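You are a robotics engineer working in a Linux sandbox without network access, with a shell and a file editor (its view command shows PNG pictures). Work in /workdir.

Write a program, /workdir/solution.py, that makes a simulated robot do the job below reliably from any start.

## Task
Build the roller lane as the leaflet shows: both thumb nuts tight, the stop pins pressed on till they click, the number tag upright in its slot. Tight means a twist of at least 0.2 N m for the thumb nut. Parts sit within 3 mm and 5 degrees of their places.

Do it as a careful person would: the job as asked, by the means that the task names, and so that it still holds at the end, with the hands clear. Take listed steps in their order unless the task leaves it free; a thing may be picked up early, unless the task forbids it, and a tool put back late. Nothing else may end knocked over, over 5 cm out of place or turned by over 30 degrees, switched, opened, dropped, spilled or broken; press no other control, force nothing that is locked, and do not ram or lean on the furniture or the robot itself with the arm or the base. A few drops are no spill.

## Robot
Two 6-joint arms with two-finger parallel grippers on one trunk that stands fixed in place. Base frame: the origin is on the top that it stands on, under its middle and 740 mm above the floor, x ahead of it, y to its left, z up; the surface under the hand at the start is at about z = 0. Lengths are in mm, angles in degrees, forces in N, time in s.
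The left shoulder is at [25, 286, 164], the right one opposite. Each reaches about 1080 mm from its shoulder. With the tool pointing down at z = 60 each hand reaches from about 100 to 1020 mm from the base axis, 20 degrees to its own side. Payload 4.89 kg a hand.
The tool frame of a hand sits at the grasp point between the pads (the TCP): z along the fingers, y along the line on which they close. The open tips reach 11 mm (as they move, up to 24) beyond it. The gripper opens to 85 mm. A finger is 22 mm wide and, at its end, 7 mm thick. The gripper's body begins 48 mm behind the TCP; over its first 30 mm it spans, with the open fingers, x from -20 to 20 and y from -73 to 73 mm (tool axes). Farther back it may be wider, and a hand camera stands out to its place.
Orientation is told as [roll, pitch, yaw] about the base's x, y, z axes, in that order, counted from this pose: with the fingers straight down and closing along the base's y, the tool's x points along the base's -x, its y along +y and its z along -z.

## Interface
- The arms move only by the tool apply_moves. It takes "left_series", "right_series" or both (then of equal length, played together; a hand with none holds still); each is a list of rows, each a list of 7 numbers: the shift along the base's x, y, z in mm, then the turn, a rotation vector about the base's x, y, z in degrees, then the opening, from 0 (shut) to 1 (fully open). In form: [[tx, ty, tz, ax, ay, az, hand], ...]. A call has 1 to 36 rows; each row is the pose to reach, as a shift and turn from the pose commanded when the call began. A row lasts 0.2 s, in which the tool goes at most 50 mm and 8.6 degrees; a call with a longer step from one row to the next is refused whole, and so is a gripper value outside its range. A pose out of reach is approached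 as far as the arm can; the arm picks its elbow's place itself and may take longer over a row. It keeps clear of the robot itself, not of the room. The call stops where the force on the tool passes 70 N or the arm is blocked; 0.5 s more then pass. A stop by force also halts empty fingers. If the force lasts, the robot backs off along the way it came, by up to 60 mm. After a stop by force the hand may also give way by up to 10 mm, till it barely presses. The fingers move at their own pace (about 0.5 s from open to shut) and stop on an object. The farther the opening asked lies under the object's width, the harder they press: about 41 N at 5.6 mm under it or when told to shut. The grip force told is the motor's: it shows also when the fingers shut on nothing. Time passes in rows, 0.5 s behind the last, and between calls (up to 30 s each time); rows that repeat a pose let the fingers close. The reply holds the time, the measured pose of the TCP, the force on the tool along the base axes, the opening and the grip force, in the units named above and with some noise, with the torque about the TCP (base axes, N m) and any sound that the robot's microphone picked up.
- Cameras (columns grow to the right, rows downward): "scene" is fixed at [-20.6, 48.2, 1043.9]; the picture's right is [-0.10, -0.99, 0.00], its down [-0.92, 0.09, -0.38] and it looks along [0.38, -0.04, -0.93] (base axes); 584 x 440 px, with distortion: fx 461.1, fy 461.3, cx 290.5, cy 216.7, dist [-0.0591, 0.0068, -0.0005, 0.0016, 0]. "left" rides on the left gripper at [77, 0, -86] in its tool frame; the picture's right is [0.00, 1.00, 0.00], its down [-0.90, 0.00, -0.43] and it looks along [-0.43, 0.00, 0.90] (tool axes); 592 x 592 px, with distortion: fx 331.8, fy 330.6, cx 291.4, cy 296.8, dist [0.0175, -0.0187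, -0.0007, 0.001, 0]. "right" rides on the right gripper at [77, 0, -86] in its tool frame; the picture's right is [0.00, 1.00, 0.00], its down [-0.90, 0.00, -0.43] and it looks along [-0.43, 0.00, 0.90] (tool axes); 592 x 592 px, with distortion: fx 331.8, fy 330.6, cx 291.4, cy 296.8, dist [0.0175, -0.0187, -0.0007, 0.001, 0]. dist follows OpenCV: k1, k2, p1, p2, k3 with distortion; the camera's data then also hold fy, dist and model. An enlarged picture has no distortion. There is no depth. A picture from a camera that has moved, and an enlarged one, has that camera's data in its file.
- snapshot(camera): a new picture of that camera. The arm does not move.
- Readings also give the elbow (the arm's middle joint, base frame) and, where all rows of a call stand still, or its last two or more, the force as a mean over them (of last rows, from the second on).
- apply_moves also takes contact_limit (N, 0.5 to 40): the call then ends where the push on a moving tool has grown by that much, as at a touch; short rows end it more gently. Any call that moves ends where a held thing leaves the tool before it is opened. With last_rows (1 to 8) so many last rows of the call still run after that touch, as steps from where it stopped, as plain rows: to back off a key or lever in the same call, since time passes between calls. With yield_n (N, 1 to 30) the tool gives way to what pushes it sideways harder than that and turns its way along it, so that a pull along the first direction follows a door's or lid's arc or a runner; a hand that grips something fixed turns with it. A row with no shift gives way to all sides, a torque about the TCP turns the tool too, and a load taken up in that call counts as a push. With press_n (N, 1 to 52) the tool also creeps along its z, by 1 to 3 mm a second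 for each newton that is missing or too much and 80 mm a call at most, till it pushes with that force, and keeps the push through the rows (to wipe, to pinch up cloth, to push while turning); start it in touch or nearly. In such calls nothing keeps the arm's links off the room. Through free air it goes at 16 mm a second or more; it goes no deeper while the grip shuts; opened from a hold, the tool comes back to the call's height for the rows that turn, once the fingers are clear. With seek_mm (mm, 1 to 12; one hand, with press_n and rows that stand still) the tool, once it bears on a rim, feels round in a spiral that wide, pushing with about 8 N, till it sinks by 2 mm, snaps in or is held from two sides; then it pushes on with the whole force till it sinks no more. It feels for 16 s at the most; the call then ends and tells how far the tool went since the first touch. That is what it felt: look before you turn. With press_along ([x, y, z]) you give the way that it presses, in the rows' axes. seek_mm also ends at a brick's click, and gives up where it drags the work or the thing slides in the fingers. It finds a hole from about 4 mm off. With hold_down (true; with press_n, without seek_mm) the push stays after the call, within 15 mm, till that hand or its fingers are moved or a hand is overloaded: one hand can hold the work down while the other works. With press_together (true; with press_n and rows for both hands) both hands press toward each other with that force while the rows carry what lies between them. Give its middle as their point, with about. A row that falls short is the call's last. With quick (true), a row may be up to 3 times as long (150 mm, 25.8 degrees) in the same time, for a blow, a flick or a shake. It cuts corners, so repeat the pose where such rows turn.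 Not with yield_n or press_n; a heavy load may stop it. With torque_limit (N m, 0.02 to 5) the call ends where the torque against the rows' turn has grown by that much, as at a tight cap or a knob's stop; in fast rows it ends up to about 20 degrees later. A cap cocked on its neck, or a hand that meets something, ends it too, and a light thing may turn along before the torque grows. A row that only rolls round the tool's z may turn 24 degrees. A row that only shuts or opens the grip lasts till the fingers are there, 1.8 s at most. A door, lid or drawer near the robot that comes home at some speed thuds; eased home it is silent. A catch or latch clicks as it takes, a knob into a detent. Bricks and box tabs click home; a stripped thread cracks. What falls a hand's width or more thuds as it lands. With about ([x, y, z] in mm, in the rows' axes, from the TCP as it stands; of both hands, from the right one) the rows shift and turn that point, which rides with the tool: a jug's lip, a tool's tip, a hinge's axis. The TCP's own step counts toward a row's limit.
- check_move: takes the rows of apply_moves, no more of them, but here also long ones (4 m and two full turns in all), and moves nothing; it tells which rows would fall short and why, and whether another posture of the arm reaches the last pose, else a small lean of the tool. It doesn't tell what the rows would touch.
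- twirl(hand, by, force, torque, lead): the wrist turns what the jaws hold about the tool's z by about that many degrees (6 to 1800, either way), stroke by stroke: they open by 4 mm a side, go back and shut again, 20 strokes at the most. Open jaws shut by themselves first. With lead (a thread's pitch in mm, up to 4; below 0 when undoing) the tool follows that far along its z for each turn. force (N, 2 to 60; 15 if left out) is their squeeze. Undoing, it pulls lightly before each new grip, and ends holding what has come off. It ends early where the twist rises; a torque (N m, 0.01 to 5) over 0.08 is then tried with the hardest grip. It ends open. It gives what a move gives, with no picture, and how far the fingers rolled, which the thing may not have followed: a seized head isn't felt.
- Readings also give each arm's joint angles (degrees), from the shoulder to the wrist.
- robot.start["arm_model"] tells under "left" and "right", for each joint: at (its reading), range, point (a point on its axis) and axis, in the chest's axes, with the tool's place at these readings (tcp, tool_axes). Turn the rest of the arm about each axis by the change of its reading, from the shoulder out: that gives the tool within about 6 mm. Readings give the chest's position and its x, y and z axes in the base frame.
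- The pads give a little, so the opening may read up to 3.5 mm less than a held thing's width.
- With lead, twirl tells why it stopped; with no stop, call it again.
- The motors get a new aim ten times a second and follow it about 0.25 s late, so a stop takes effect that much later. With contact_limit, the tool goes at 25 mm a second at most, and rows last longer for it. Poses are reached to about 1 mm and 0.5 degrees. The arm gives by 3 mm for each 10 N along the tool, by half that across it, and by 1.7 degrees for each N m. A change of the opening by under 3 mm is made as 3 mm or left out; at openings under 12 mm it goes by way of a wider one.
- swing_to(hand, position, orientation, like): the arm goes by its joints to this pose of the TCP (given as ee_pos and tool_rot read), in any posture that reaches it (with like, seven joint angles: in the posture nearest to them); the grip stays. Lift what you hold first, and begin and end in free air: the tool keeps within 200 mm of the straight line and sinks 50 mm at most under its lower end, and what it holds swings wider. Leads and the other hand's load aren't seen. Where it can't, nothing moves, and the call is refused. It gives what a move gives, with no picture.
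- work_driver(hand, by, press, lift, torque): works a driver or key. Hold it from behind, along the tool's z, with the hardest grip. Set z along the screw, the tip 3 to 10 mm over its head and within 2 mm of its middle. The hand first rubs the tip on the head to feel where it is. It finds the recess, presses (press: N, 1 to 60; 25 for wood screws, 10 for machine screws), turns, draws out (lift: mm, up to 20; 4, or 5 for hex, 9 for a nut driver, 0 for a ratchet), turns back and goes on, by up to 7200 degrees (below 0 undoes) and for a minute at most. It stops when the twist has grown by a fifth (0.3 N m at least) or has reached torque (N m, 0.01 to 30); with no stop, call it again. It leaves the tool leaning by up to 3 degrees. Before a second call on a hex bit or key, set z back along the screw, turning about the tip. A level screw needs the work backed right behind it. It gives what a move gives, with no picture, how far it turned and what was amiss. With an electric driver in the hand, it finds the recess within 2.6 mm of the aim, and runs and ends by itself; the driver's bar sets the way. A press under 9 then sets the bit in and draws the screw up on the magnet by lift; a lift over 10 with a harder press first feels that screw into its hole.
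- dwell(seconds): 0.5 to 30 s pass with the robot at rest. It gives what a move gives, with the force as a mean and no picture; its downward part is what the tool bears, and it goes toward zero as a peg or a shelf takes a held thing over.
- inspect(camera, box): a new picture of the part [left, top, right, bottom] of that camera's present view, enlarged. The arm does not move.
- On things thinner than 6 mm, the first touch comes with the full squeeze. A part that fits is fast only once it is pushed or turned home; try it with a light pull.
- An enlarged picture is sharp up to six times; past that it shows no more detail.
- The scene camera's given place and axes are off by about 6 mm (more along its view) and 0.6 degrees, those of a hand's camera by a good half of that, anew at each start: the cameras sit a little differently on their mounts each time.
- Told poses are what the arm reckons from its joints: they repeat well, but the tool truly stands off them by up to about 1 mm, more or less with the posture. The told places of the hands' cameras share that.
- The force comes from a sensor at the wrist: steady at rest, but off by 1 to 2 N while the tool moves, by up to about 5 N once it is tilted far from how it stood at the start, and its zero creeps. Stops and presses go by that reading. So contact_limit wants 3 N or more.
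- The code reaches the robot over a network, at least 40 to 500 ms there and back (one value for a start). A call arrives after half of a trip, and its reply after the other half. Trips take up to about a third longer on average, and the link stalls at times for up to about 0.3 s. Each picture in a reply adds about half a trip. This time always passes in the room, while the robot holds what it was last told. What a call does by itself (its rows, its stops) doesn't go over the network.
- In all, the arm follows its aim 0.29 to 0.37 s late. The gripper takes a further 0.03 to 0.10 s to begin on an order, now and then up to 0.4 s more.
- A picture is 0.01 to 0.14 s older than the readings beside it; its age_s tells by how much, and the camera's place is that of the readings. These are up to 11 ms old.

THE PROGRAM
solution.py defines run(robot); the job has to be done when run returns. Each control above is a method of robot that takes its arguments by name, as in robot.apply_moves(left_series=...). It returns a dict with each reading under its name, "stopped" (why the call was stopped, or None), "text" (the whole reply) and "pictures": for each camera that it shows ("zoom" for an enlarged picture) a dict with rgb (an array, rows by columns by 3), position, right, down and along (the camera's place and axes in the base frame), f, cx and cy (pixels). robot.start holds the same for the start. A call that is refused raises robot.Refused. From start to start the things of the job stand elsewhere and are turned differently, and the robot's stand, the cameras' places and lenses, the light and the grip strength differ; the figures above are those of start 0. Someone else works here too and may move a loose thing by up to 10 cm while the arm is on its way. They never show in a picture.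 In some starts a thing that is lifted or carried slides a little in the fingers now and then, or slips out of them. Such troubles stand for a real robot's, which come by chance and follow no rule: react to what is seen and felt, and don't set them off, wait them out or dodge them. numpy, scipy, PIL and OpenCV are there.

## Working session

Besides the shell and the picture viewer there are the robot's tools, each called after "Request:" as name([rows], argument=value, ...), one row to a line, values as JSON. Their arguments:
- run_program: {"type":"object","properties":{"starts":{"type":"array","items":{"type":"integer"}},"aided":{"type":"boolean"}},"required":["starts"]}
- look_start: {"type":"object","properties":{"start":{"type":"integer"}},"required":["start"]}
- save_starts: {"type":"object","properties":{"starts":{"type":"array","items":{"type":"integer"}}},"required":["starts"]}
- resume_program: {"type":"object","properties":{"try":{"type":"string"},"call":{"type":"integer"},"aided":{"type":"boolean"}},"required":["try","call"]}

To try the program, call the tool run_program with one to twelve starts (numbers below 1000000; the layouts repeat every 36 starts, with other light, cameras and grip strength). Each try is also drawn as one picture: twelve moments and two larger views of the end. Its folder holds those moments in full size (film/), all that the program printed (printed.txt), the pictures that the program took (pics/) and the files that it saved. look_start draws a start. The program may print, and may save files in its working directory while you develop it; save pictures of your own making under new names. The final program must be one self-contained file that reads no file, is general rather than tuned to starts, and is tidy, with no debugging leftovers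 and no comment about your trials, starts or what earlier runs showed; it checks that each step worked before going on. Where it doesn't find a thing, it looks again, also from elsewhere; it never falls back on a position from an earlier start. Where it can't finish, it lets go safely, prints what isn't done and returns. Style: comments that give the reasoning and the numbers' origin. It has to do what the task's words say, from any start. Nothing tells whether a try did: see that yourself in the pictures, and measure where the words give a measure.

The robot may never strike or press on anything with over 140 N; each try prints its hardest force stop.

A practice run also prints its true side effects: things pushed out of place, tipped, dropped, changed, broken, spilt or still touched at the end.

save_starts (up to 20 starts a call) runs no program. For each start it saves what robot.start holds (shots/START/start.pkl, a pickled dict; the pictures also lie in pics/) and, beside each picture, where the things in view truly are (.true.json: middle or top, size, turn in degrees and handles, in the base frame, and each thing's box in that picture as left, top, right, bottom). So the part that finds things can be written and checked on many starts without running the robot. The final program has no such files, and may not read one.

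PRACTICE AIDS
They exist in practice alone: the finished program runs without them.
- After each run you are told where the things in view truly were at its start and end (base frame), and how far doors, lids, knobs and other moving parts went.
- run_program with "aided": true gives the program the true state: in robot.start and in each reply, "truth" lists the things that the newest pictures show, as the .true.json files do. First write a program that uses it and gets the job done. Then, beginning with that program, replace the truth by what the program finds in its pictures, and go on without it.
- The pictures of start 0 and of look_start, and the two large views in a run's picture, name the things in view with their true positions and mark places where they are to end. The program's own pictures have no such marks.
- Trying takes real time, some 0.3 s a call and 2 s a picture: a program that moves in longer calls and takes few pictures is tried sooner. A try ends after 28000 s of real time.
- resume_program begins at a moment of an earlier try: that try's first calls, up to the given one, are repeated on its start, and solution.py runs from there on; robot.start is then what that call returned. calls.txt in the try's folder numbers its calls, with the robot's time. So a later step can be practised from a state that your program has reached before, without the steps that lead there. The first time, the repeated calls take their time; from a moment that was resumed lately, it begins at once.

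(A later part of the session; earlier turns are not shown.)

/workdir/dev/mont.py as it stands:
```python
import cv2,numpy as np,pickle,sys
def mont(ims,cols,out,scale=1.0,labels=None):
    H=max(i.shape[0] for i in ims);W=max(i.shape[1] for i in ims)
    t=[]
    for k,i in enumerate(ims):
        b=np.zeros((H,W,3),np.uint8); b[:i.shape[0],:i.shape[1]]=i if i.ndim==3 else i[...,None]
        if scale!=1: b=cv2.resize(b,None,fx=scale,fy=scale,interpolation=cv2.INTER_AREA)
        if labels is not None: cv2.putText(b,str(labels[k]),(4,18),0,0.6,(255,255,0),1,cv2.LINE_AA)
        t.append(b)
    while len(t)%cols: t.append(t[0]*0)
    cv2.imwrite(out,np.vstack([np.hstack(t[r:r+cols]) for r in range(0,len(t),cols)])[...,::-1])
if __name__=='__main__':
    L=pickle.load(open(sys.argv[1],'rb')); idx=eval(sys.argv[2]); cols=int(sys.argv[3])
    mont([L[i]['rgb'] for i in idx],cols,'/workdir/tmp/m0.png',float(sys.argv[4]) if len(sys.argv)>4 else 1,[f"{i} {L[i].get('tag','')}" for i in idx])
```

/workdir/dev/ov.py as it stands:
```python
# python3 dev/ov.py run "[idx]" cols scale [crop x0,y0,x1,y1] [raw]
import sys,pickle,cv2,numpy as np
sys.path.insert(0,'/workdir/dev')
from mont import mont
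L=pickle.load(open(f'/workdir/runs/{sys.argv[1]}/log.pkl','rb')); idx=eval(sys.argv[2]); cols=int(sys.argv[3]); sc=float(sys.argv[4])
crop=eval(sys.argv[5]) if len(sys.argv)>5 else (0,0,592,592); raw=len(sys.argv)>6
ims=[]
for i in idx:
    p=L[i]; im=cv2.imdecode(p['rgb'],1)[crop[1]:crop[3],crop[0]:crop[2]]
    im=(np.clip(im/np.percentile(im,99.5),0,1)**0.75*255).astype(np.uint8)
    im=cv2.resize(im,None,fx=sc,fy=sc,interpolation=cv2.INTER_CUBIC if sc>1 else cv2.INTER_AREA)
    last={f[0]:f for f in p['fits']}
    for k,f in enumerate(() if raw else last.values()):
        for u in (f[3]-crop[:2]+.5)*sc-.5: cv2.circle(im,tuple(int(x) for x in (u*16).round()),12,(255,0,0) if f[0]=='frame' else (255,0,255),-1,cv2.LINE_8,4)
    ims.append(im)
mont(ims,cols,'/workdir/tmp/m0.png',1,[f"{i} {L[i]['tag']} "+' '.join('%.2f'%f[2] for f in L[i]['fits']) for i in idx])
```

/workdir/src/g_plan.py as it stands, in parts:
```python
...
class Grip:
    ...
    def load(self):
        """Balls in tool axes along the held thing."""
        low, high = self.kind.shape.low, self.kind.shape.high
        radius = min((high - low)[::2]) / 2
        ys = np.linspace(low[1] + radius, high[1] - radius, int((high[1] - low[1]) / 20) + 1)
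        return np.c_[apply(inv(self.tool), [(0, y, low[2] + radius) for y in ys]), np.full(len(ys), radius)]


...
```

Request:
run_program(starts=[1,2,3,4,5,6], aided=true)

```text
start 1: the program ran to its end; ended at 788 s after 392 calls; force stops 0; side effects: none; picture: runs/016_start1/film.png
truly, at the start (base frame, mm): lane frame middle [312.0, -22.0, 33.0], turned -89.0 degrees; tag reader middle [412.0, 379.0, 8.0], turned -135.0 degrees; lane roller middle [307.0, -248.0, 24.0], turned -96.0 degrees; brake roller middle [288.0, -415.0, 24.0], turned -96.0 degrees; lane roller middle [302.0, -289.0, 24.0], turned -96.0 degrees; lane roller middle [298.0, -331.0, 24.0], turned -96.0 degrees; lane roller middle [293.0, -373.0, 24.0], turned -96.0 degrees; lane roller middle [284.0, -456.0, 24.0], turned -96.0 degrees; guide rail middle [409.0, 41.0, 7.0], turned -89.0 degrees; guide rail middle [442.0, 19.0, 7.0], turned -91.0 degrees; stop bar middle [412.0, 208.0, 6.0], turned -92.0 degrees; number tag middle [294.0, 290.0, 24.0], turned -35.0 degrees; thumb nut middle [138.0, -26.0, 9.0], turned -138.0 degrees; stop pin middle [118.0, 100.0, 11.0], turned -176.0 degrees; thumb nut middle [475.0, 265.0, 9.0], turned -153.0 degrees; leaflet middle [586.0, 17.0, 133.0], turned -91.0 degrees
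truly, at the end (base frame, mm): lane frame middle [312.0, -22.0, 33.0], turned -89.0 degrees; tag reader middle [312.0, -49.0, 15.0], turned 91.0 degrees; lane roller middle [312.0, -27.0, 35.0], turned -89.0 degrees; brake roller middle [312.0, 20.0, 35.0], turned -89.0 degrees; lane roller middle [311.0, 66.0, 35.0], turned -90.0 degrees; lane roller middle [314.0, -118.0, 35.0], turned -89.0 degrees; lane roller middle [313.0, -164.0, 35.0], turned -89.0 degrees; lane roller middle [313.0, -72.0, 35.0], turned -89.0 degrees; guide rail middle [376.0, -48.0, 47.0], turned -89.0 degrees; guide rail middle [248.0, -50.0, 47.0], turned -89.0 degrees; stop bar middle [310.0, 109.0, 36.0], turned -89.0 degrees; number tag middle [309.0, 145.0, 34.0], turned -179.0 degrees; thumb nut middle [376.0, -49.0, 62.0], turned 173.0 degrees; stop pin middle [284.0, 108.0, 53.0], turned 157.0 degrees; thumb nut middle [291.0, 2.0, 20.0], turned -175.0 degrees; stop pin middle [336.0, 109.0, 53.0], turned -153.0 degrees

start 2: the program ran to its end; ended at 922 s after 417 calls; force stops 0; side effects: none; picture: runs/016_start2/film.png
truly, at the start (base frame, mm): lane frame middle [296.0, -295.0, 33.0], turned -88.0 degrees; tag reader middle [407.0, -69.0, 8.0], turned 145.0 degrees; lane roller middle [294.0, -593.0, 24.0], turned -109.0 degrees; brake roller middle [240.0, -753.0, 24.0], turned -109.0 degrees; lane roller middle [280.0, -633.0, 24.0], turned -109.0 degrees; lane roller middle [267.0, -673.0, 24.0], turned -109.0 degrees; lane roller middle [254.0, -713.0, 24.0], turned -109.0 degrees; lane roller middle [227.0, -793.0, 24.0], turned -109.0 degrees; guide rail middle [409.0, -408.0, 7.0], turned -91.0 degrees; guide rail middle [465.0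, -257.0, 7.0], turned 90.0 degrees; stop bar middle [580.0, 95.0, 6.0], turned -99.0 degrees; number tag middle [176.0, -71.0, 24.0], turned -19.0 degrees; thumb nut middle [222.0, 50.0, 9.0], turned -111.0 degrees; stop pin middle [420.0, 4.0, 11.0], turned 70.0 degrees; thumb nut middle [315.0, -3.0, 9.0], turned 107.0 degrees; stop pin middle [142.0, -283.0, 11.0], turned -161.0 degrees
truly, at the end (base frame, mm): lane frame middle [296.0, -295.0, 33.0], turned -88.0 degrees; tag reader middle [297.0, -322.0, 15.0], turned 91.0 degrees; lane roller middle [296.0, -299.0, 35.0], turned -88.0 degrees; brake roller middle [295.0, -254.0, 35.0], turned -89.0 degrees; lane roller middle [298.0, -345.0, 35.0], turned -89.0 degrees; lane roller middle [299.0, -391.0, 35.0], turned -88.0 degrees; lane roller middle [301.0, -437.0, 35.0], turned -88.0 degrees; lane roller middle [294.0, -207.0, 35.0], turned -89.0 degrees; guide rail middle [360.0, -321.0, 47.0], turned -88.0 degrees; guide rail middle [233.0, -324.0, 47.0], turned 92.0 degrees; stop bar middle [292.0, -164.0, 36.0], turned -89.0 degrees; number tag middle [292.0, -129.0, 34.0], turned 2.0 degrees; thumb nut middle [361.0, -320.0, 62.0], turned 150.0 degrees; stop pin middle [266.0, -165.0, 53.0], turned 69.0 degrees; thumb nut middle [233.0, -324.0, 68.0], turned -87.0 degrees; stop pin middle [318.0, -164.0, 53.0], turned -140.0 degrees

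start 3: the program ran to its end; ended at 368 s after 226 calls; force stops 0; side effects: none; picture: runs/016_start3/film.png
truly, at the start (base frame, mm): lane frame middle [292.0, 105.0, 33.0], turned -85.0 degrees; tag reader middle [358.0, 418.0, 8.0], turned -176.0 degrees; lane roller middle [374.0, -146.0, 24.0], turned -96.0 degrees; brake roller middle [355.0, -313.0, 24.0], turned -96.0 degrees; lane roller middle [369.0, -188.0, 24.0], turned -96.0 degrees; lane roller middle [364.0, -229.0, 24.0], turned -96.0 degrees; lane roller middle [360.0, -271.0, 24.0], turned -96.0 degrees; lane roller middle [350.0, -355.0, 24.0], turned -96.0 degrees; guide rail middle [406.0, 101.0, 7.0], turned -90.0 degrees; guide rail middle [436.0, 41.0, 7.0], turned -90.0 degrees; stop bar middle [447.0, 284.0, 6.0], turned 177.0 degrees; thumb nut middle [422.0, 409.0, 9.0], turned -157.0 degrees; stop pin middle [233.0, 353.0, 11.0], turned 180.0 degrees; thumb nut middle [505.0, 339.0, 9.0], turned -164.0 degrees; stop pin middle [273.0, 368.0, 11.0], turned 61.0 degrees; leaflet middle [601.0, 78.0, 133.0], turned -92.0 degrees
truly, at the end (base frame, mm): lane frame middle [292.0, 105.0, 33.0], turned -85.0 degrees; tag reader middle [294.0, 77.0, 15.0], turned 95.0 degrees; lane roller middle [306.0, -36.0, 35.0], turned -85.0 degrees; brake roller middle [289.0, 146.0, 35.0], turned -85.0 degrees; lane roller middle [301.0, 10.0, 35.0], turned -85.0 degrees; lane roller middle [297.0, 55.0, 35.0], turned -85.0 degrees; lane roller middle [293.0, 101.0, 35.0], turned -84.0 degrees; lane roller middle [284.0, 193.0, 35.0], turned -85.0 degrees; guide rail middle [419.0, 102.0, 7.0], turned -91.0 degrees; guide rail middle [436.0, 41.0, 7.0], turned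 -90.0 degrees; stop bar middle [447.0, 284.0, 6.0], turned 177.0 degrees; number tag middle [147.0, 300.0, 24.0], turned -4.0 degrees; thumb nut middle [422.0, 409.0, 9.0], turned -157.0 degrees; stop pin middle [233.0, 353.0, 11.0], turned 180.0 degrees; thumb nut middle [505.0, 339.0, 9.0], turned -164.0 degrees; stop pin middle [273.0, 368.0, 11.0], turned 61.0 degrees
<run_path>.Trouble: it doesn't go in

start 4: the program ran to its end; ended at 1192 s after 427 calls; force stops 0; side effects: none; picture: runs/016_start4/film.png
truly, at the start (base frame, mm): lane frame middle [161.0, -232.0, 33.0], turned 160.0 degrees; tag reader middle [185.0, -48.0, 8.0], turned -10.0 degrees; lane roller middle [389.0, -446.0, 24.0], turned -115.0 degrees; brake roller middle [319.0, -599.0, 24.0], turned -115.0 degrees; lane roller middle [372.0, -485.0, 24.0], turned -115.0 degrees; lane roller middle [354.0, -523.0, 24.0], turned -115.0 degrees; lane roller middle [337.0, -561.0, 24.0], turned -115.0 degrees; lane roller middle [302.0, -637.0, 24.0], turned -115.0 degrees; guide rail middle [415.0, -233.0, 7.0], turned -85.0 degrees; guide rail middle [467.0, -221.0, 7.0], turned -95.0 degrees; stop bar middle [262.0, 185.0, 6.0], turned -50.0 degrees; number tag middle [375.0, 70.0, 24.0], turned 27.0 degrees; thumb nut middle [285.0, 110.0, 9.0], turned -167.0 degrees; stop pin middle [452.0, 30.0, 11.0], turned 96.0 degrees; thumb nut middle [524.0, 45.0, 9.0], turned -156.0 degrees; stop pin middle [392.0, 134.0, 11.0], turned 81.0 degrees
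truly, at the end (base frame, mm): lane frame middle [161.0, -232.0, 33.0], turned 160.0 degrees; tag reader middle [136.0, -222.0, 15.0], turned 160.0 degrees; lane roller middle [157.0, -230.0, 35.0], turned -20.0 degrees; brake roller middle [201.0, -245.0, 35.0], turned -20.0 degrees; lane roller middle [27.0, -183.0, 35.0], turned -20.0 degrees; lane roller middle [70.0, -199.0, 35.0], turned -20.0 degrees; lane roller middle [113.0, -214.0, 35.0], turned -20.0 degrees; lane roller middle [244.0, -260.0, 35.0], turned -20.0 degrees; guide rail middle [113.0, -282.0, 47.0], turned 160.0 degrees; guide rail middle [157.0, -163.0, 47.0], turned 160.0 degrees; stop bar middle [284.0, -277.0, 36.0], turned 160.0 degrees; number tag middle [318.0, -289.0, 34.0], turned -110.0 degrees; thumb nut middle [113.0, -282.0, 62.0], turned 128.0 degrees; stop pin middle [293.0, -252.0, 53.0], turned 53.0 degrees; thumb nut middle [157.0, -162.0, 62.0], turned 175.0 degrees; stop pin middle [275.0, -301.0, 53.0], turned 53.0 degrees

start 5: the program ran to its end; ended at 385 s after 187 calls; force stops 0; side effects: rl roller4 is still touched; picture: runs/016_start5/film.png
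truly, at the start (base frame, mm): lane frame middle [185.0, -192.0, 33.0], turned 168.0 degrees; tag reader middle [208.0, 59.0, 8.0], turned 130.0 degrees; lane roller middle [393.0, -394.0, 24.0], turned -101.0 degrees; brake roller middle [360.0, -559.0, 24.0], turned -101.0 degrees; lane roller middle [385.0, -435.0, 24.0], turned -101.0 degrees; lane roller middle [376.0, -476.0, 24.0], turned -101.0 degrees; lane roller middle [368.0, -518.0, 24.0], turned -101.0 degrees; lane roller middle [352.0, -600.0, 24.0], turned -101.0 degrees; guide rail middle [409.0, -133.0, 7.0], turned -85.0 degrees; guide rail middle [467.0, -187.0, 7.0], turned -86.0 degrees; stop bar middle [452.0, 137.0, 6.0], turned 159.0 degrees; number tag middle [321.0, 176.0, 24.0], turned -35.0 degrees; thumb nut middle [231.0, -2.0, 9.0], turned 67.0 degrees; stop pin middle [512.0, 103.0, 11.0], turned 118.0 degrees; thumb nut middle [455.0, 273.0, 9.0], turned -23.0 degrees; stop pin middle [478.0, 220.0, 11.0], turned -120.0 degrees
truly, at the end (base frame, mm): lane frame middle [185.0, -192.0, 33.0], turned 168.0 degrees; tag reader middle [158.0, -186.0, 15.0], turned 168.0 degrees; lane roller middle [181.0, -191.0, 35.0], turned -12.0 degrees; brake roller middle [226.0, -201.0, 35.0], turned -12.0 degrees; lane roller middle [136.0, -181.0, 35.0], turned -12.0 degrees; lane roller middle [91.0, -172.0, 107.0], turned -12.0 degrees; lane roller middle [368.0, -517.0, 24.0], turned -101.0 degrees; lane roller middle [270.0, -211.0, 35.0], turned -12.0 degrees; guide rail middle [409.0, -133.0, 7.0], turned -85.0 degrees; guide rail middle [467.0, -187.0, 7.0], turned -86.0 degrees; stop bar middle [452.0, 137.0, 6.0], turned 159.0 degrees; number tag middle [321.0, 176.0, 24.0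], turned -35.0 degrees; thumb nut middle [231.0, -2.0, 9.0], turned 67.0 degrees; stop pin middle [512.0, 103.0, 11.0], turned 118.0 degrees; thumb nut middle [455.0, 273.0, 9.0], turned -23.0 degrees; stop pin middle [478.0, 220.0, 11.0], turned -120.0 degrees
<run_path>.Trouble: it doesn't go in

start 6: the program ran to its end; ended at 993 s after 403 calls; force stops 0; side effects: none; picture: runs/016_start6/film.png
truly, at the start (base frame, mm): lane frame middle [222.0, -10.0, 33.0], turned -106.0 degrees; tag reader middle [397.0, 263.0, 8.0], turned 171.0 degrees; lane roller middle [289.0, -255.0, 24.0], turned -86.0 degrees; brake roller middle [300.0, -423.0, 24.0], turned -86.0 degrees; lane roller middle [291.0, -297.0, 24.0], turned -86.0 degrees; lane roller middle [294.0, -339.0, 24.0], turned -86.0 degrees; lane roller middle [297.0, -381.0, 24.0], turned -86.0 degrees; lane roller middle [302.0, -465.0, 24.0], turned -86.0 degrees; guide rail middle [392.0, -46.0, 7.0], turned 100.0 degrees; guide rail middle [456.0, 33.0, 7.0], turned -85.0 degrees; stop bar middle [409.0, 373.0, 6.0], turned 25.0 degrees; number tag middle [325.0, 226.0, 24.0], turned -3.0 degrees; thumb nut middle [265.0, 336.0, 9.0], turned -9.0 degrees; stop pin middle [331.0, 423.0, 11.0], turned 104.0 degrees; thumb nut middle [273.0, 425.0, 9.0], turned -2.0 degrees; stop pin middle [483.0, 290.0, 11.0], turned -3.0 degrees
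truly, at the end (base frame, mm): lane frame middle [222.0, -10.0, 33.0], turned -106.0 degrees; tag reader middle [214.0, -36.0, 15.0], turned 74.0 degrees; lane roller middle [246.0, 74.0, 35.0], turned -106.0 degrees; brake roller middle [234.0, 30.0, 35.0], turned -106.0 degrees; lane roller middle [209.0, -58.0, 35.0], turned -106.0 degrees; lane roller middle [197.0, -103.0, 35.0], turned -106.0 degrees; lane roller middle [221.0, -14.0, 35.0], turned -106.0 degrees; guide rail middle [276.0, -53.0, 47.0], turned 74.0 degrees; guide rail middle [153.0, -19.0, 47.0], turned -106.0 degrees; stop bar middle [258.0, 115.0, 36.0], turned -106.0 degrees; number tag middle [267.0, 150.0, 34.0], turned -16.0 degrees; thumb nut middle [153.0, -19.0, 62.0], turned 168.0 degrees; stop pin middle [398.0, 397.0, 8.0], turned 15.0 degrees; thumb nut middle [276.0, -54.0, 62.0], turned -56.0 degrees; stop pin middle [283.0, 109.0, 53.0], turned 10.0 degrees; tag holder middle [325.0, 226.0, 10.0], turned -93.0 degrees
```

```bash
cd /workdir; for s in 1 2 3 4 5 6; do echo "--- $s"; grep -A1 'STOP\|TROUBLE' runs/016_start$s/notes.txt | cut -c1-250; done; echo; grep -A22 '=== thumb' runs/016_start2/notes.txt | cut -c1-330 | grep -v 'hand0\|hand1\|^$\|recogn\|locate' | head -30
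```

```text
--- 1
--- 2
--- 3
   STOP call 198 stopped in row 5 (right hand): the held thing left the tool; the commanded pose is now the measured one
  [198 329s] pick opening 5.3 [ 0.    0.52 -0.58  0.3  -0.3   0.11]
--
  [226 368s] put TROUBLE it doesn't go in
Traceback (most recent call last):
--- 4
--- 5
  [187 385s] put TROUBLE it doesn't go in
Traceback (most recent call last):
--- 6
   STOP call 188 stopped in row 5 (right hand): the held thing left the tool; the commanded pose is now the measured one
  [188 326s] pick opening 12.8 [ 0.    0.07 -0.79 -0.2   0.3   0.06]
--
   STOP call 341 stopped in row 6 (right hand): the held thing left the tool; the commanded pose is now the measured one
  [341 893s] pick opening 7.6 [ 0.    0.03  0.71 -0.1  -0.2   0.1 ]

  [251 456s] choose ===== thumb nut right cost 2.76 tilt 0
  [263 476s] pick opening 25.9 [ 0.    0.23  0.43  0.3   0.2  -0.  ]
  [266 484s] in_hand #32 0.79 [0.49 0.11 0.08 0.05 0.02 0.  ] err [-1.   1.2 -1.1]
  [273 496s] put thumb nut proud=6.15 stopped=True force=[-0.5 -0.1 -0.4]
  [274 498s] twirl 6.05 fingers rolled: 0.0
strokes: 0
stopped: the wrist has no room to roll the wrist has no room to roll
  [277 502s] choose ===== thumb nut right cost 0.03 tilt 0
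  [290 526s] pick opening 25.6 [ 0.    0.25 -0.05 -0.2  -0.3  -0.  ]
  [292 530s] in_hand #34 0.67 [-0.05 -0.31  0.02  0.04 -0.   -0.  ] err [-0.8  0.9 -0.9]
  [299 542s] put thumb nut proud=5.49 stopped=True force=[ 0.7 -0.4  0.9]
  [300 607s] twirl 2.79 fingers rolled: 1040.0
strokes: 7 None
  [301 671s] twirl -0.21 fingers rolled: 910.0
strokes: 6 None
  [302 707s] twirl -0.71 fingers rolled: 225.0
strokes: 4
stopped: the twist at the wrist rose to the torque asked for the twist at the wrist rose to the torque asked for
  [305 712s] choose ===== stop bar right cost 2.59 tilt 0
  [317 733s] pick opening 22.0 [ 0.    0.23 -0.5  -0.2  -0.1  -0.22]
  [319 736s] in_hand #36 0.94 [ 0.06  0.1  -0.1   0.07  0.   -0.08] err [-0.5 -0.2 -0.7]
```

```bash
cd /workdir && grep -A18 '=== thumb' runs/016_start1/notes.txt | cut -c1-200 | grep -v '^$' | head -40; echo ---3; grep -A12 '=== guide' runs/016_start3/notes.txt | cut -c1-160| head -14; echo ---6; grep -B5 -A12 STOP runs/016_start6/notes.txt | cut -c1-160; echo ---5; tail -42 runs/016_start5/notes.txt | grep '^  \[' | cut -c1-160
```

```text
  [240 389s] choose ===== thumb nut right cost 0.01 tilt 0
  [242 392s] recognise thumb nut quality=0.65 colour=0.9599999785423279
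  [242 392s] locate #30 thumb nut err [-0.5  1.3 -1.4]
  [252 406s] pick opening 25.7 [ 0.    0.18 -0.17  0.3  -0.4   0.1 ]
  [254 408s] hand0 0.7 [-0.06  0.18 -0.01  0.01 -0.    0.  ]
  [254 408s] hand1 0.74 [-0.06  0.56 -0.08  1.18 -0.    0.  ]
  [254 408s] in_hand #31 0.7 [-0.06  0.18 -0.01  0.01 -0.    0.  ] err [ 0.8  0.8 -1.2]
  [254 408s] locate_frame 0.58 [312.8  -48.11  -1.36] -89.45
  [261 418s] put thumb nut proud=12.41 stopped=True force=[0.2 0.3 1.3]
  [262 438s] twirl 8.81 fingers rolled: 150.0
strokes: 2
stopped: the grip shut on nothing the grip shut on nothing
  [265 442s] choose ===== thumb nut right cost 0.04 tilt 0
  [267 444s] recognise thumb nut quality=0.47 colour=0.800000011920929
  [267 444s] locate #32 thumb nut err [ 0.1  0.4 -1.5]
  [277 458s] pick opening 26.1 [-0.   -0.55 -0.45  0.    0.1   0.1 ]
  [279 461s] hand0 0.72 [-0.69  0.42  0.06  0.   -0.02  0.  ]
  [279 461s] hand1 0.7 [-0.64  1.42 -0.98  0.73 -0.02 -0.  ]
  [279 461s] in_hand #33 0.72 [-0.69  0.42  0.06  0.   -0.02  0.  ] err [ 0.6  0.3 -1.2]
  [279 461s] locate_frame 0.83 [311.98 -48.15  -0.86] -89.25
  [286 470s] put thumb nut proud=6.4 stopped=True force=[ 0.1 -0.3  0.4]
  [287 535s] twirl 3.2 fingers rolled: 1050.0
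strokes: 7 None
  [288 595s] twirl 0.5 fingers rolled: 900.0
strokes: 6 None
  [289 629s] twirl 0.7 fingers rolled: 227.0
strokes: 4
stopped: the twist at the wrist rose to the torque asked for the twist at the wrist rose to the torque asked for
  [292 633s] choose ===== stop bar right cost 2.67 tilt 0
  [294 636s] recognise stop bar quality=0.94 colour=0.9300000071525574
  [294 636s] locate #34 stop bar err [ 0.2  0.9 -0.7]
---3
  [186 312s] choose ===== guide rail right cost 2.99 tilt 0
  [188 316s] recognise guide rail quality=0.96 colour=0.8299999833106995
  [188 316s] locate #26 guide rail err [-0.4  0.5 -1. ]
   STOP call 198 stopped in row 5 (right hand): the held thing left the tool; the commanded pose is now the measured one
  [198 329s] pick opening 5.3 [ 0.    0.52 -0.58  0.3  -0.3   0.11]
  [200 331s] hand0 0.23 [-0.03  0.27 -0.06  0.06 -0.    0.07]
  [200 331s] hand1 0.37 [-0.09 -7.3  -5.43  7.44  0.01 -0.14]
  [200 331s] in_hand #27 0.37 [-0.09 -7.3  -5.43  7.44  0.01 -0.14] err [-187.7  -37.3   89.6]
  [200 331s] locate_frame 0.67 [294.52  78.31  -0.76] -84.84
  [207 342s] put guide rail proud=11.08 stopped=True force=[-0.9  0.2  0.3]
  [209 343s] hand0 0.33 [ 0.13  0.08 -0.29  0.21  0.   -0.2 ]
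  [209 343s] hand1 0.4 [-0.06 -3.15 -4.37  1.27 -0.   -0.09]
  [209 343s] in_hand #28 0.33 [ 0.13  0.08 -0.29  0.21  0.   -0.2 ] err [-188.2  -29.8   95. ]
---6
  [173 303s] put lane roller proud=-0.17 stopped=True force=[-0.6  0.3  0.5]
  [176 308s] choose ===== lane roller right cost 1.18 tilt 10
  [178 310s] recognise roller tray quality=0.72 colour=1.0
  [178 310s] recognise lane roller quality=0.89 colour=0.9800000190734863
  [178 310s] locate #24 lane roller err [-0.3 -0.8 -1.1]
   STOP call 188 stopped in row 5 (right hand): the held thing left the tool; the commanded pose is now the measured one
  [188 326s] pick opening 12.8 [ 0.    0.07 -0.79 -0.2   0.3   0.06]
  [190 328s] hand0 0.17 [ 0.12  0.3  -0.01  0.02 -0.    0.11]
  [190 328s] hand1 0.29 [-0.   -3.26 -0.26 -0.76 -0.   -0.  ]
  [190 328s] in_hand #25 0.29 [-0.   -3.26 -0.26 -0.76 -0.   -0.  ] err [-15.7 -43.1  70.7]
  [190 328s] locate_frame 0.82 [215.46 -36.2   -0.91] -105.81
  [197 339s] put lane roller proud=-2.66 stopped=False force=[ 0.   0.2 -0.3]
  [200 344s] choose ===== guide rail right cost 1.19 tilt 0
  [202 348s] recognise guide rail quality=0.98 colour=0.8299999833106995
  [202 348s] locate #26 guide rail err [ 0.3 -0.8 -0.9]
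  [212 363s] pick opening 14.0 [ 0.    0.94  0.49  0.4   0.2  -0.03]
  [214 366s] hand0 0.94 [ 0.31  0.12  0.32 -0.06  0.01  0.05]
  [214 366s] hand1 0.96 [0.31 0.11 0.97 0.52 0.01 0.05]
--
  [318 856s] locate_frame 0.63 [215.59 -37.13  -1.07] -106.07
  [326 871s] put stop bar proud=0.32 stopped=True force=[-0.5  0.8  0.5]
  [329 875s] choose ===== stop pin right cost 0.01 tilt 0
  [331 878s] recognise stop pin quality=0.86 colour=0.9200000166893005
  [331 878s] locate #36 stop pin err [ 0.7 -0.3 -0.8]
   STOP call 341 stopped in row 6 (right hand): the held thing left the tool; the commanded pose is now the measured one
  [341 893s] pick opening 7.6 [ 0.    0.03  0.71 -0.1  -0.2   0.1 ]
  [343 896s] hand0 0.25 [ 0.04  0.73  0.09 -0.03  0.   -0.  ]
  [343 896s] hand1 0.3 [-0.13 -5.7  -6.67  3.21 -0.01 -0.  ]
  [343 896s] in_hand #37 0.25 [ 0.04  0.73  0.09 -0.03  0.   -0.  ] err [-248.1 -167.5   95.3]
  [343 896s] locate_frame 0.81 [214.34 -36.44  -1.28] -105.95
  [350 908s] put stop pin proud=-3.18 stopped=False force=[-0.2  0.2 -0.2]
  [351 911s] press -3.48 
  [354 916s] choose ===== stop pin right cost 0.03 tilt 0
  [356 919s] recognise stop pin quality=0.81 colour=0.8999999761581421
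  [356 919s] locate #38 stop pin err [ 0.2 -0.1 -0.8]
  [366 934s] pick opening 16.0 [-0.   -0.29 -0.01 -0.1   0.1   0.1 ]
  [368 936s] hand0 0.58 [ 0.29  0.44 -0.03 -0.    0.01  0.  ]
---5
  [137 296s] in_hand #21 0.87 [ 0.23 -1.18 -0.32  1.28 -0.    0.04] err [ 0.5 -0.7 -1.4]
  [137 296s] locate_frame 0.57 [ 158.74 -186.43   -1.18] 167.79
  [144 310s] put lane roller proud=-0.19 stopped=True force=[0.4 0.  0.3]
  [147 315s] choose ===== lane roller right cost 1.73 tilt 0
  [149 319s] recognise roller tray quality=0.69 colour=1.0
  [149 319s] recognise lane roller quality=0.83 colour=1.0
  [149 319s] locate #22 lane roller err [ 1.1 -0.5 -1.6]
  [159 337s] pick opening 21.6 [-0.   -0.43 -0.09  0.   -0.1  -0.43]
  [161 341s] hand0 0.73 [ 0.08  0.52  0.    0.04 -0.    0.16]
  [161 341s] hand1 0.83 [ 0.09 -1.61 -0.58  1.09 -0.    0.16]
  [161 341s] in_hand #23 0.73 [ 0.08  0.52  0.    0.04 -0.    0.16] err [ 0.3  1.8 -1.3]
  [161 341s] locate_frame 0.63 [ 158.57 -186.26   -1.12] 167.75
  [168 354s] put lane roller proud=6.55 stopped=True force=[-1.3  4.4  0.8]
  [170 356s] hand0 0.56 [-0.31  0.58  0.11 -0.1  -0.   -0.28]
  [170 356s] hand1 0.81 [-0.5  -1.74  0.96 -5.14 -0.   -0.03]
  [170 356s] in_hand #24 0.81 [-0.5  -1.74  0.96 -5.14 -0.   -0.03] err [ 0.1 -0.5 -1.2]
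  [170 356s] locate_frame 0.62 [ 158.54 -186.37   -1.13] 167.81
  [177 369s] put lane roller proud=7.34 stopped=False force=[0.4 0.  0. ]
  [179 371s] hand0 0.84 [-0.1   0.14  0.01 -0.13  0.    0.13]
  [179 371s] hand1 0.86 [-0.1   0.01  0.06 -0.53  0.    0.14]
  [179 371s] in_hand #25 0.84 [-0.1   0.14  0.01 -0.13  0.    0.13] err [-0.8 -0.2 -1.5]
  [179 371s] locate_frame 0.66 [ 158.3  -186.1    -1.06] 167.77
  [186 383s] put lane roller proud=9.39 stopped=False force=[ 0.7  0.  -0.3]
  [187 385s] put TROUBLE it doesn't go in
```

```bash
cd /workdir && python3 dev/ov.py 016_start1 "[31,33]" 2 3.5 "(200,230,390,420)"; cp tmp/m0.png tmp/m1.png; python3 dev/ov.py 016_start5 "[22,23,21]" 3 3.3 "(225,120,360,300)"
```

```text
(no output)
```

View /workdir/tmp/m1.png

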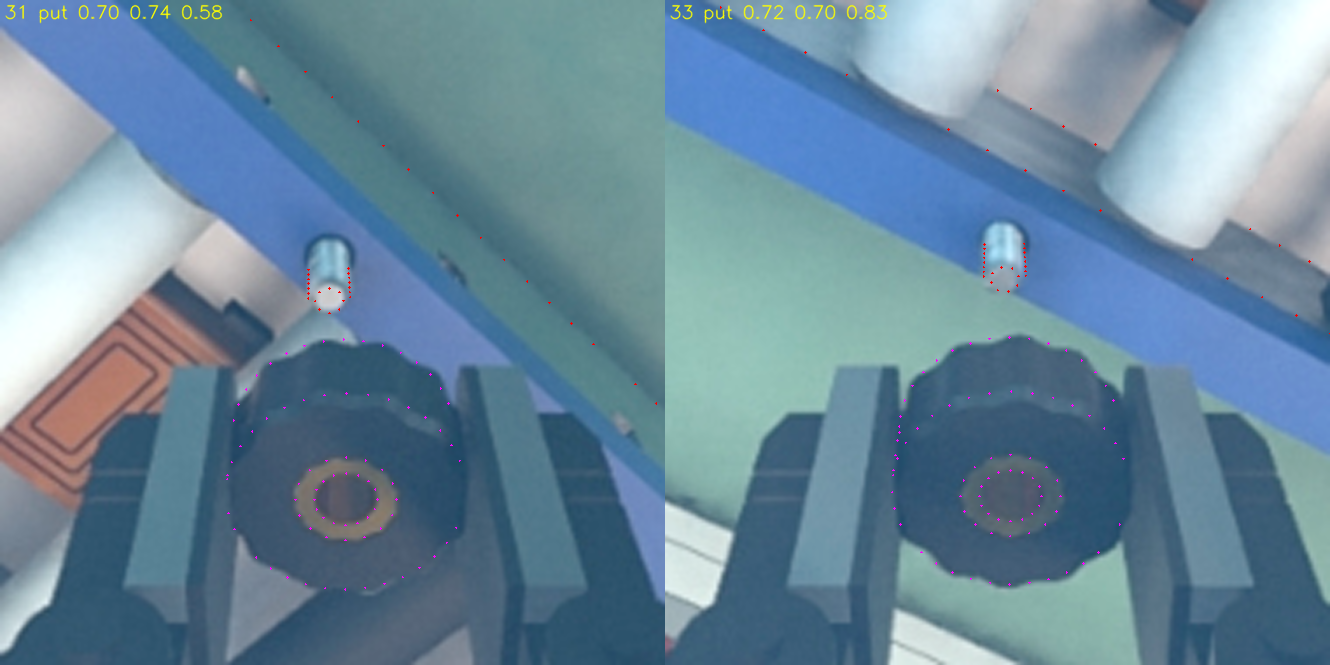

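View /workdir/tmp/m0.png

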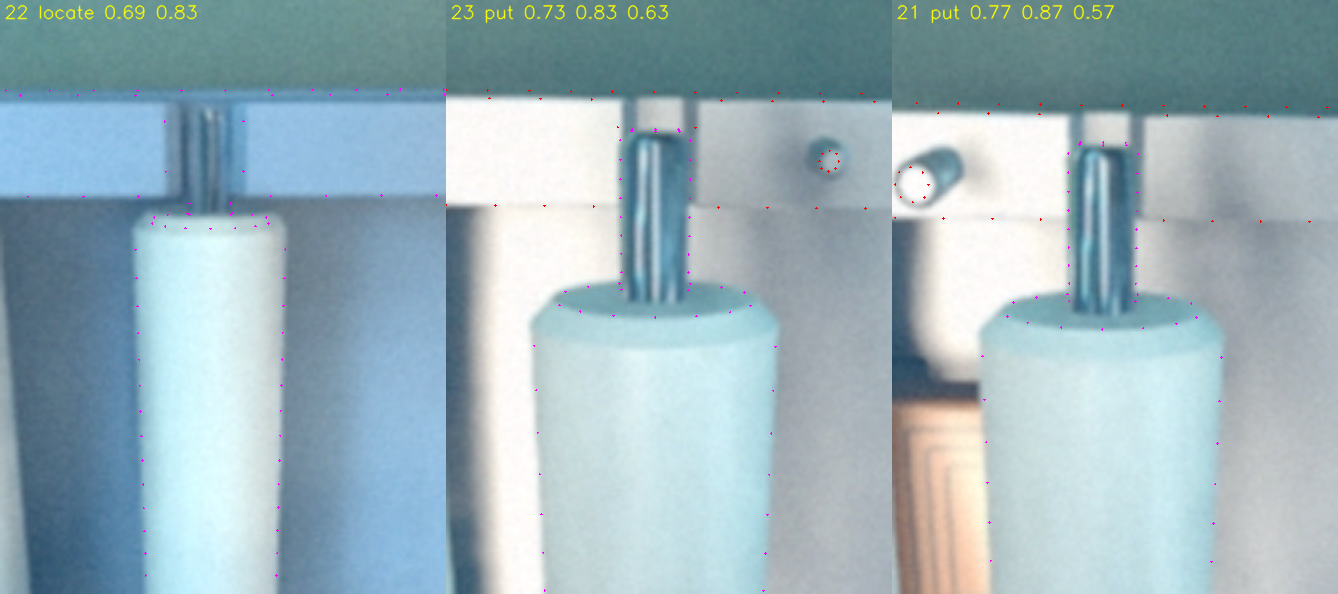

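```bash
cd /workdir && python3 - <<'E'
import pickle
L=pickle.load(open('runs/016_start6/log.pkl','rb'))
for i in (24,25,26,27,28):
    print(i,[(t['centre'],t['yaw'],t['tilt']) for t in L[i]['truth'] if t['name']=='lane roller' and t['centre'][1]<-120])
print([t for t in L[38]['truth'] if 'pin' in t['name']])
E
ls runs/016_start6/film; sed -n '186,190p' runs/016_start6/calls.txt
```

```text
24 [([297.0, -381.0, 24.0], -86.0, 15)]
25 [([295.0, -381.0, 24.0], -86.0, 45)]
26 [([295.0, -381.0, 24.0], -86.0, 45)]
27 [([295.0, -381.0, 24.0], -86.0, 45)]
28 [([295.0, -381.0, 24.0], -86.0, 45)]
[{'name': 'stop pin', 'centre': [398.0, 397.0, 8.0], 'size': [16.0, 16.0, 22.0], 'yaw': 15.0, 'tilt': 90, 'foot_top_z': [-3.0, 19.0]}, {'name': 'stop pin', 'centre': [483.0, 290.0, 11.0], 'size': [16.0, 16.0, 22.0], 'yaw': -3.0, 'tilt': 0, 'foot_top_z': [0.0, 22.0]}]
00_0s.png
01_27s.png
02_81s.png
03_104s.png
04_145s.png
05_185s.png
06_260s.png
07_323s.png
08_448s.png
09_663s.png
10_931s.png
11_993s.png
186 322.6 s apply_moves
187 323.9 s apply_moves
188 325.7 s apply_moves
189 328.2 s apply_moves
190 328.3 s snapshot
```

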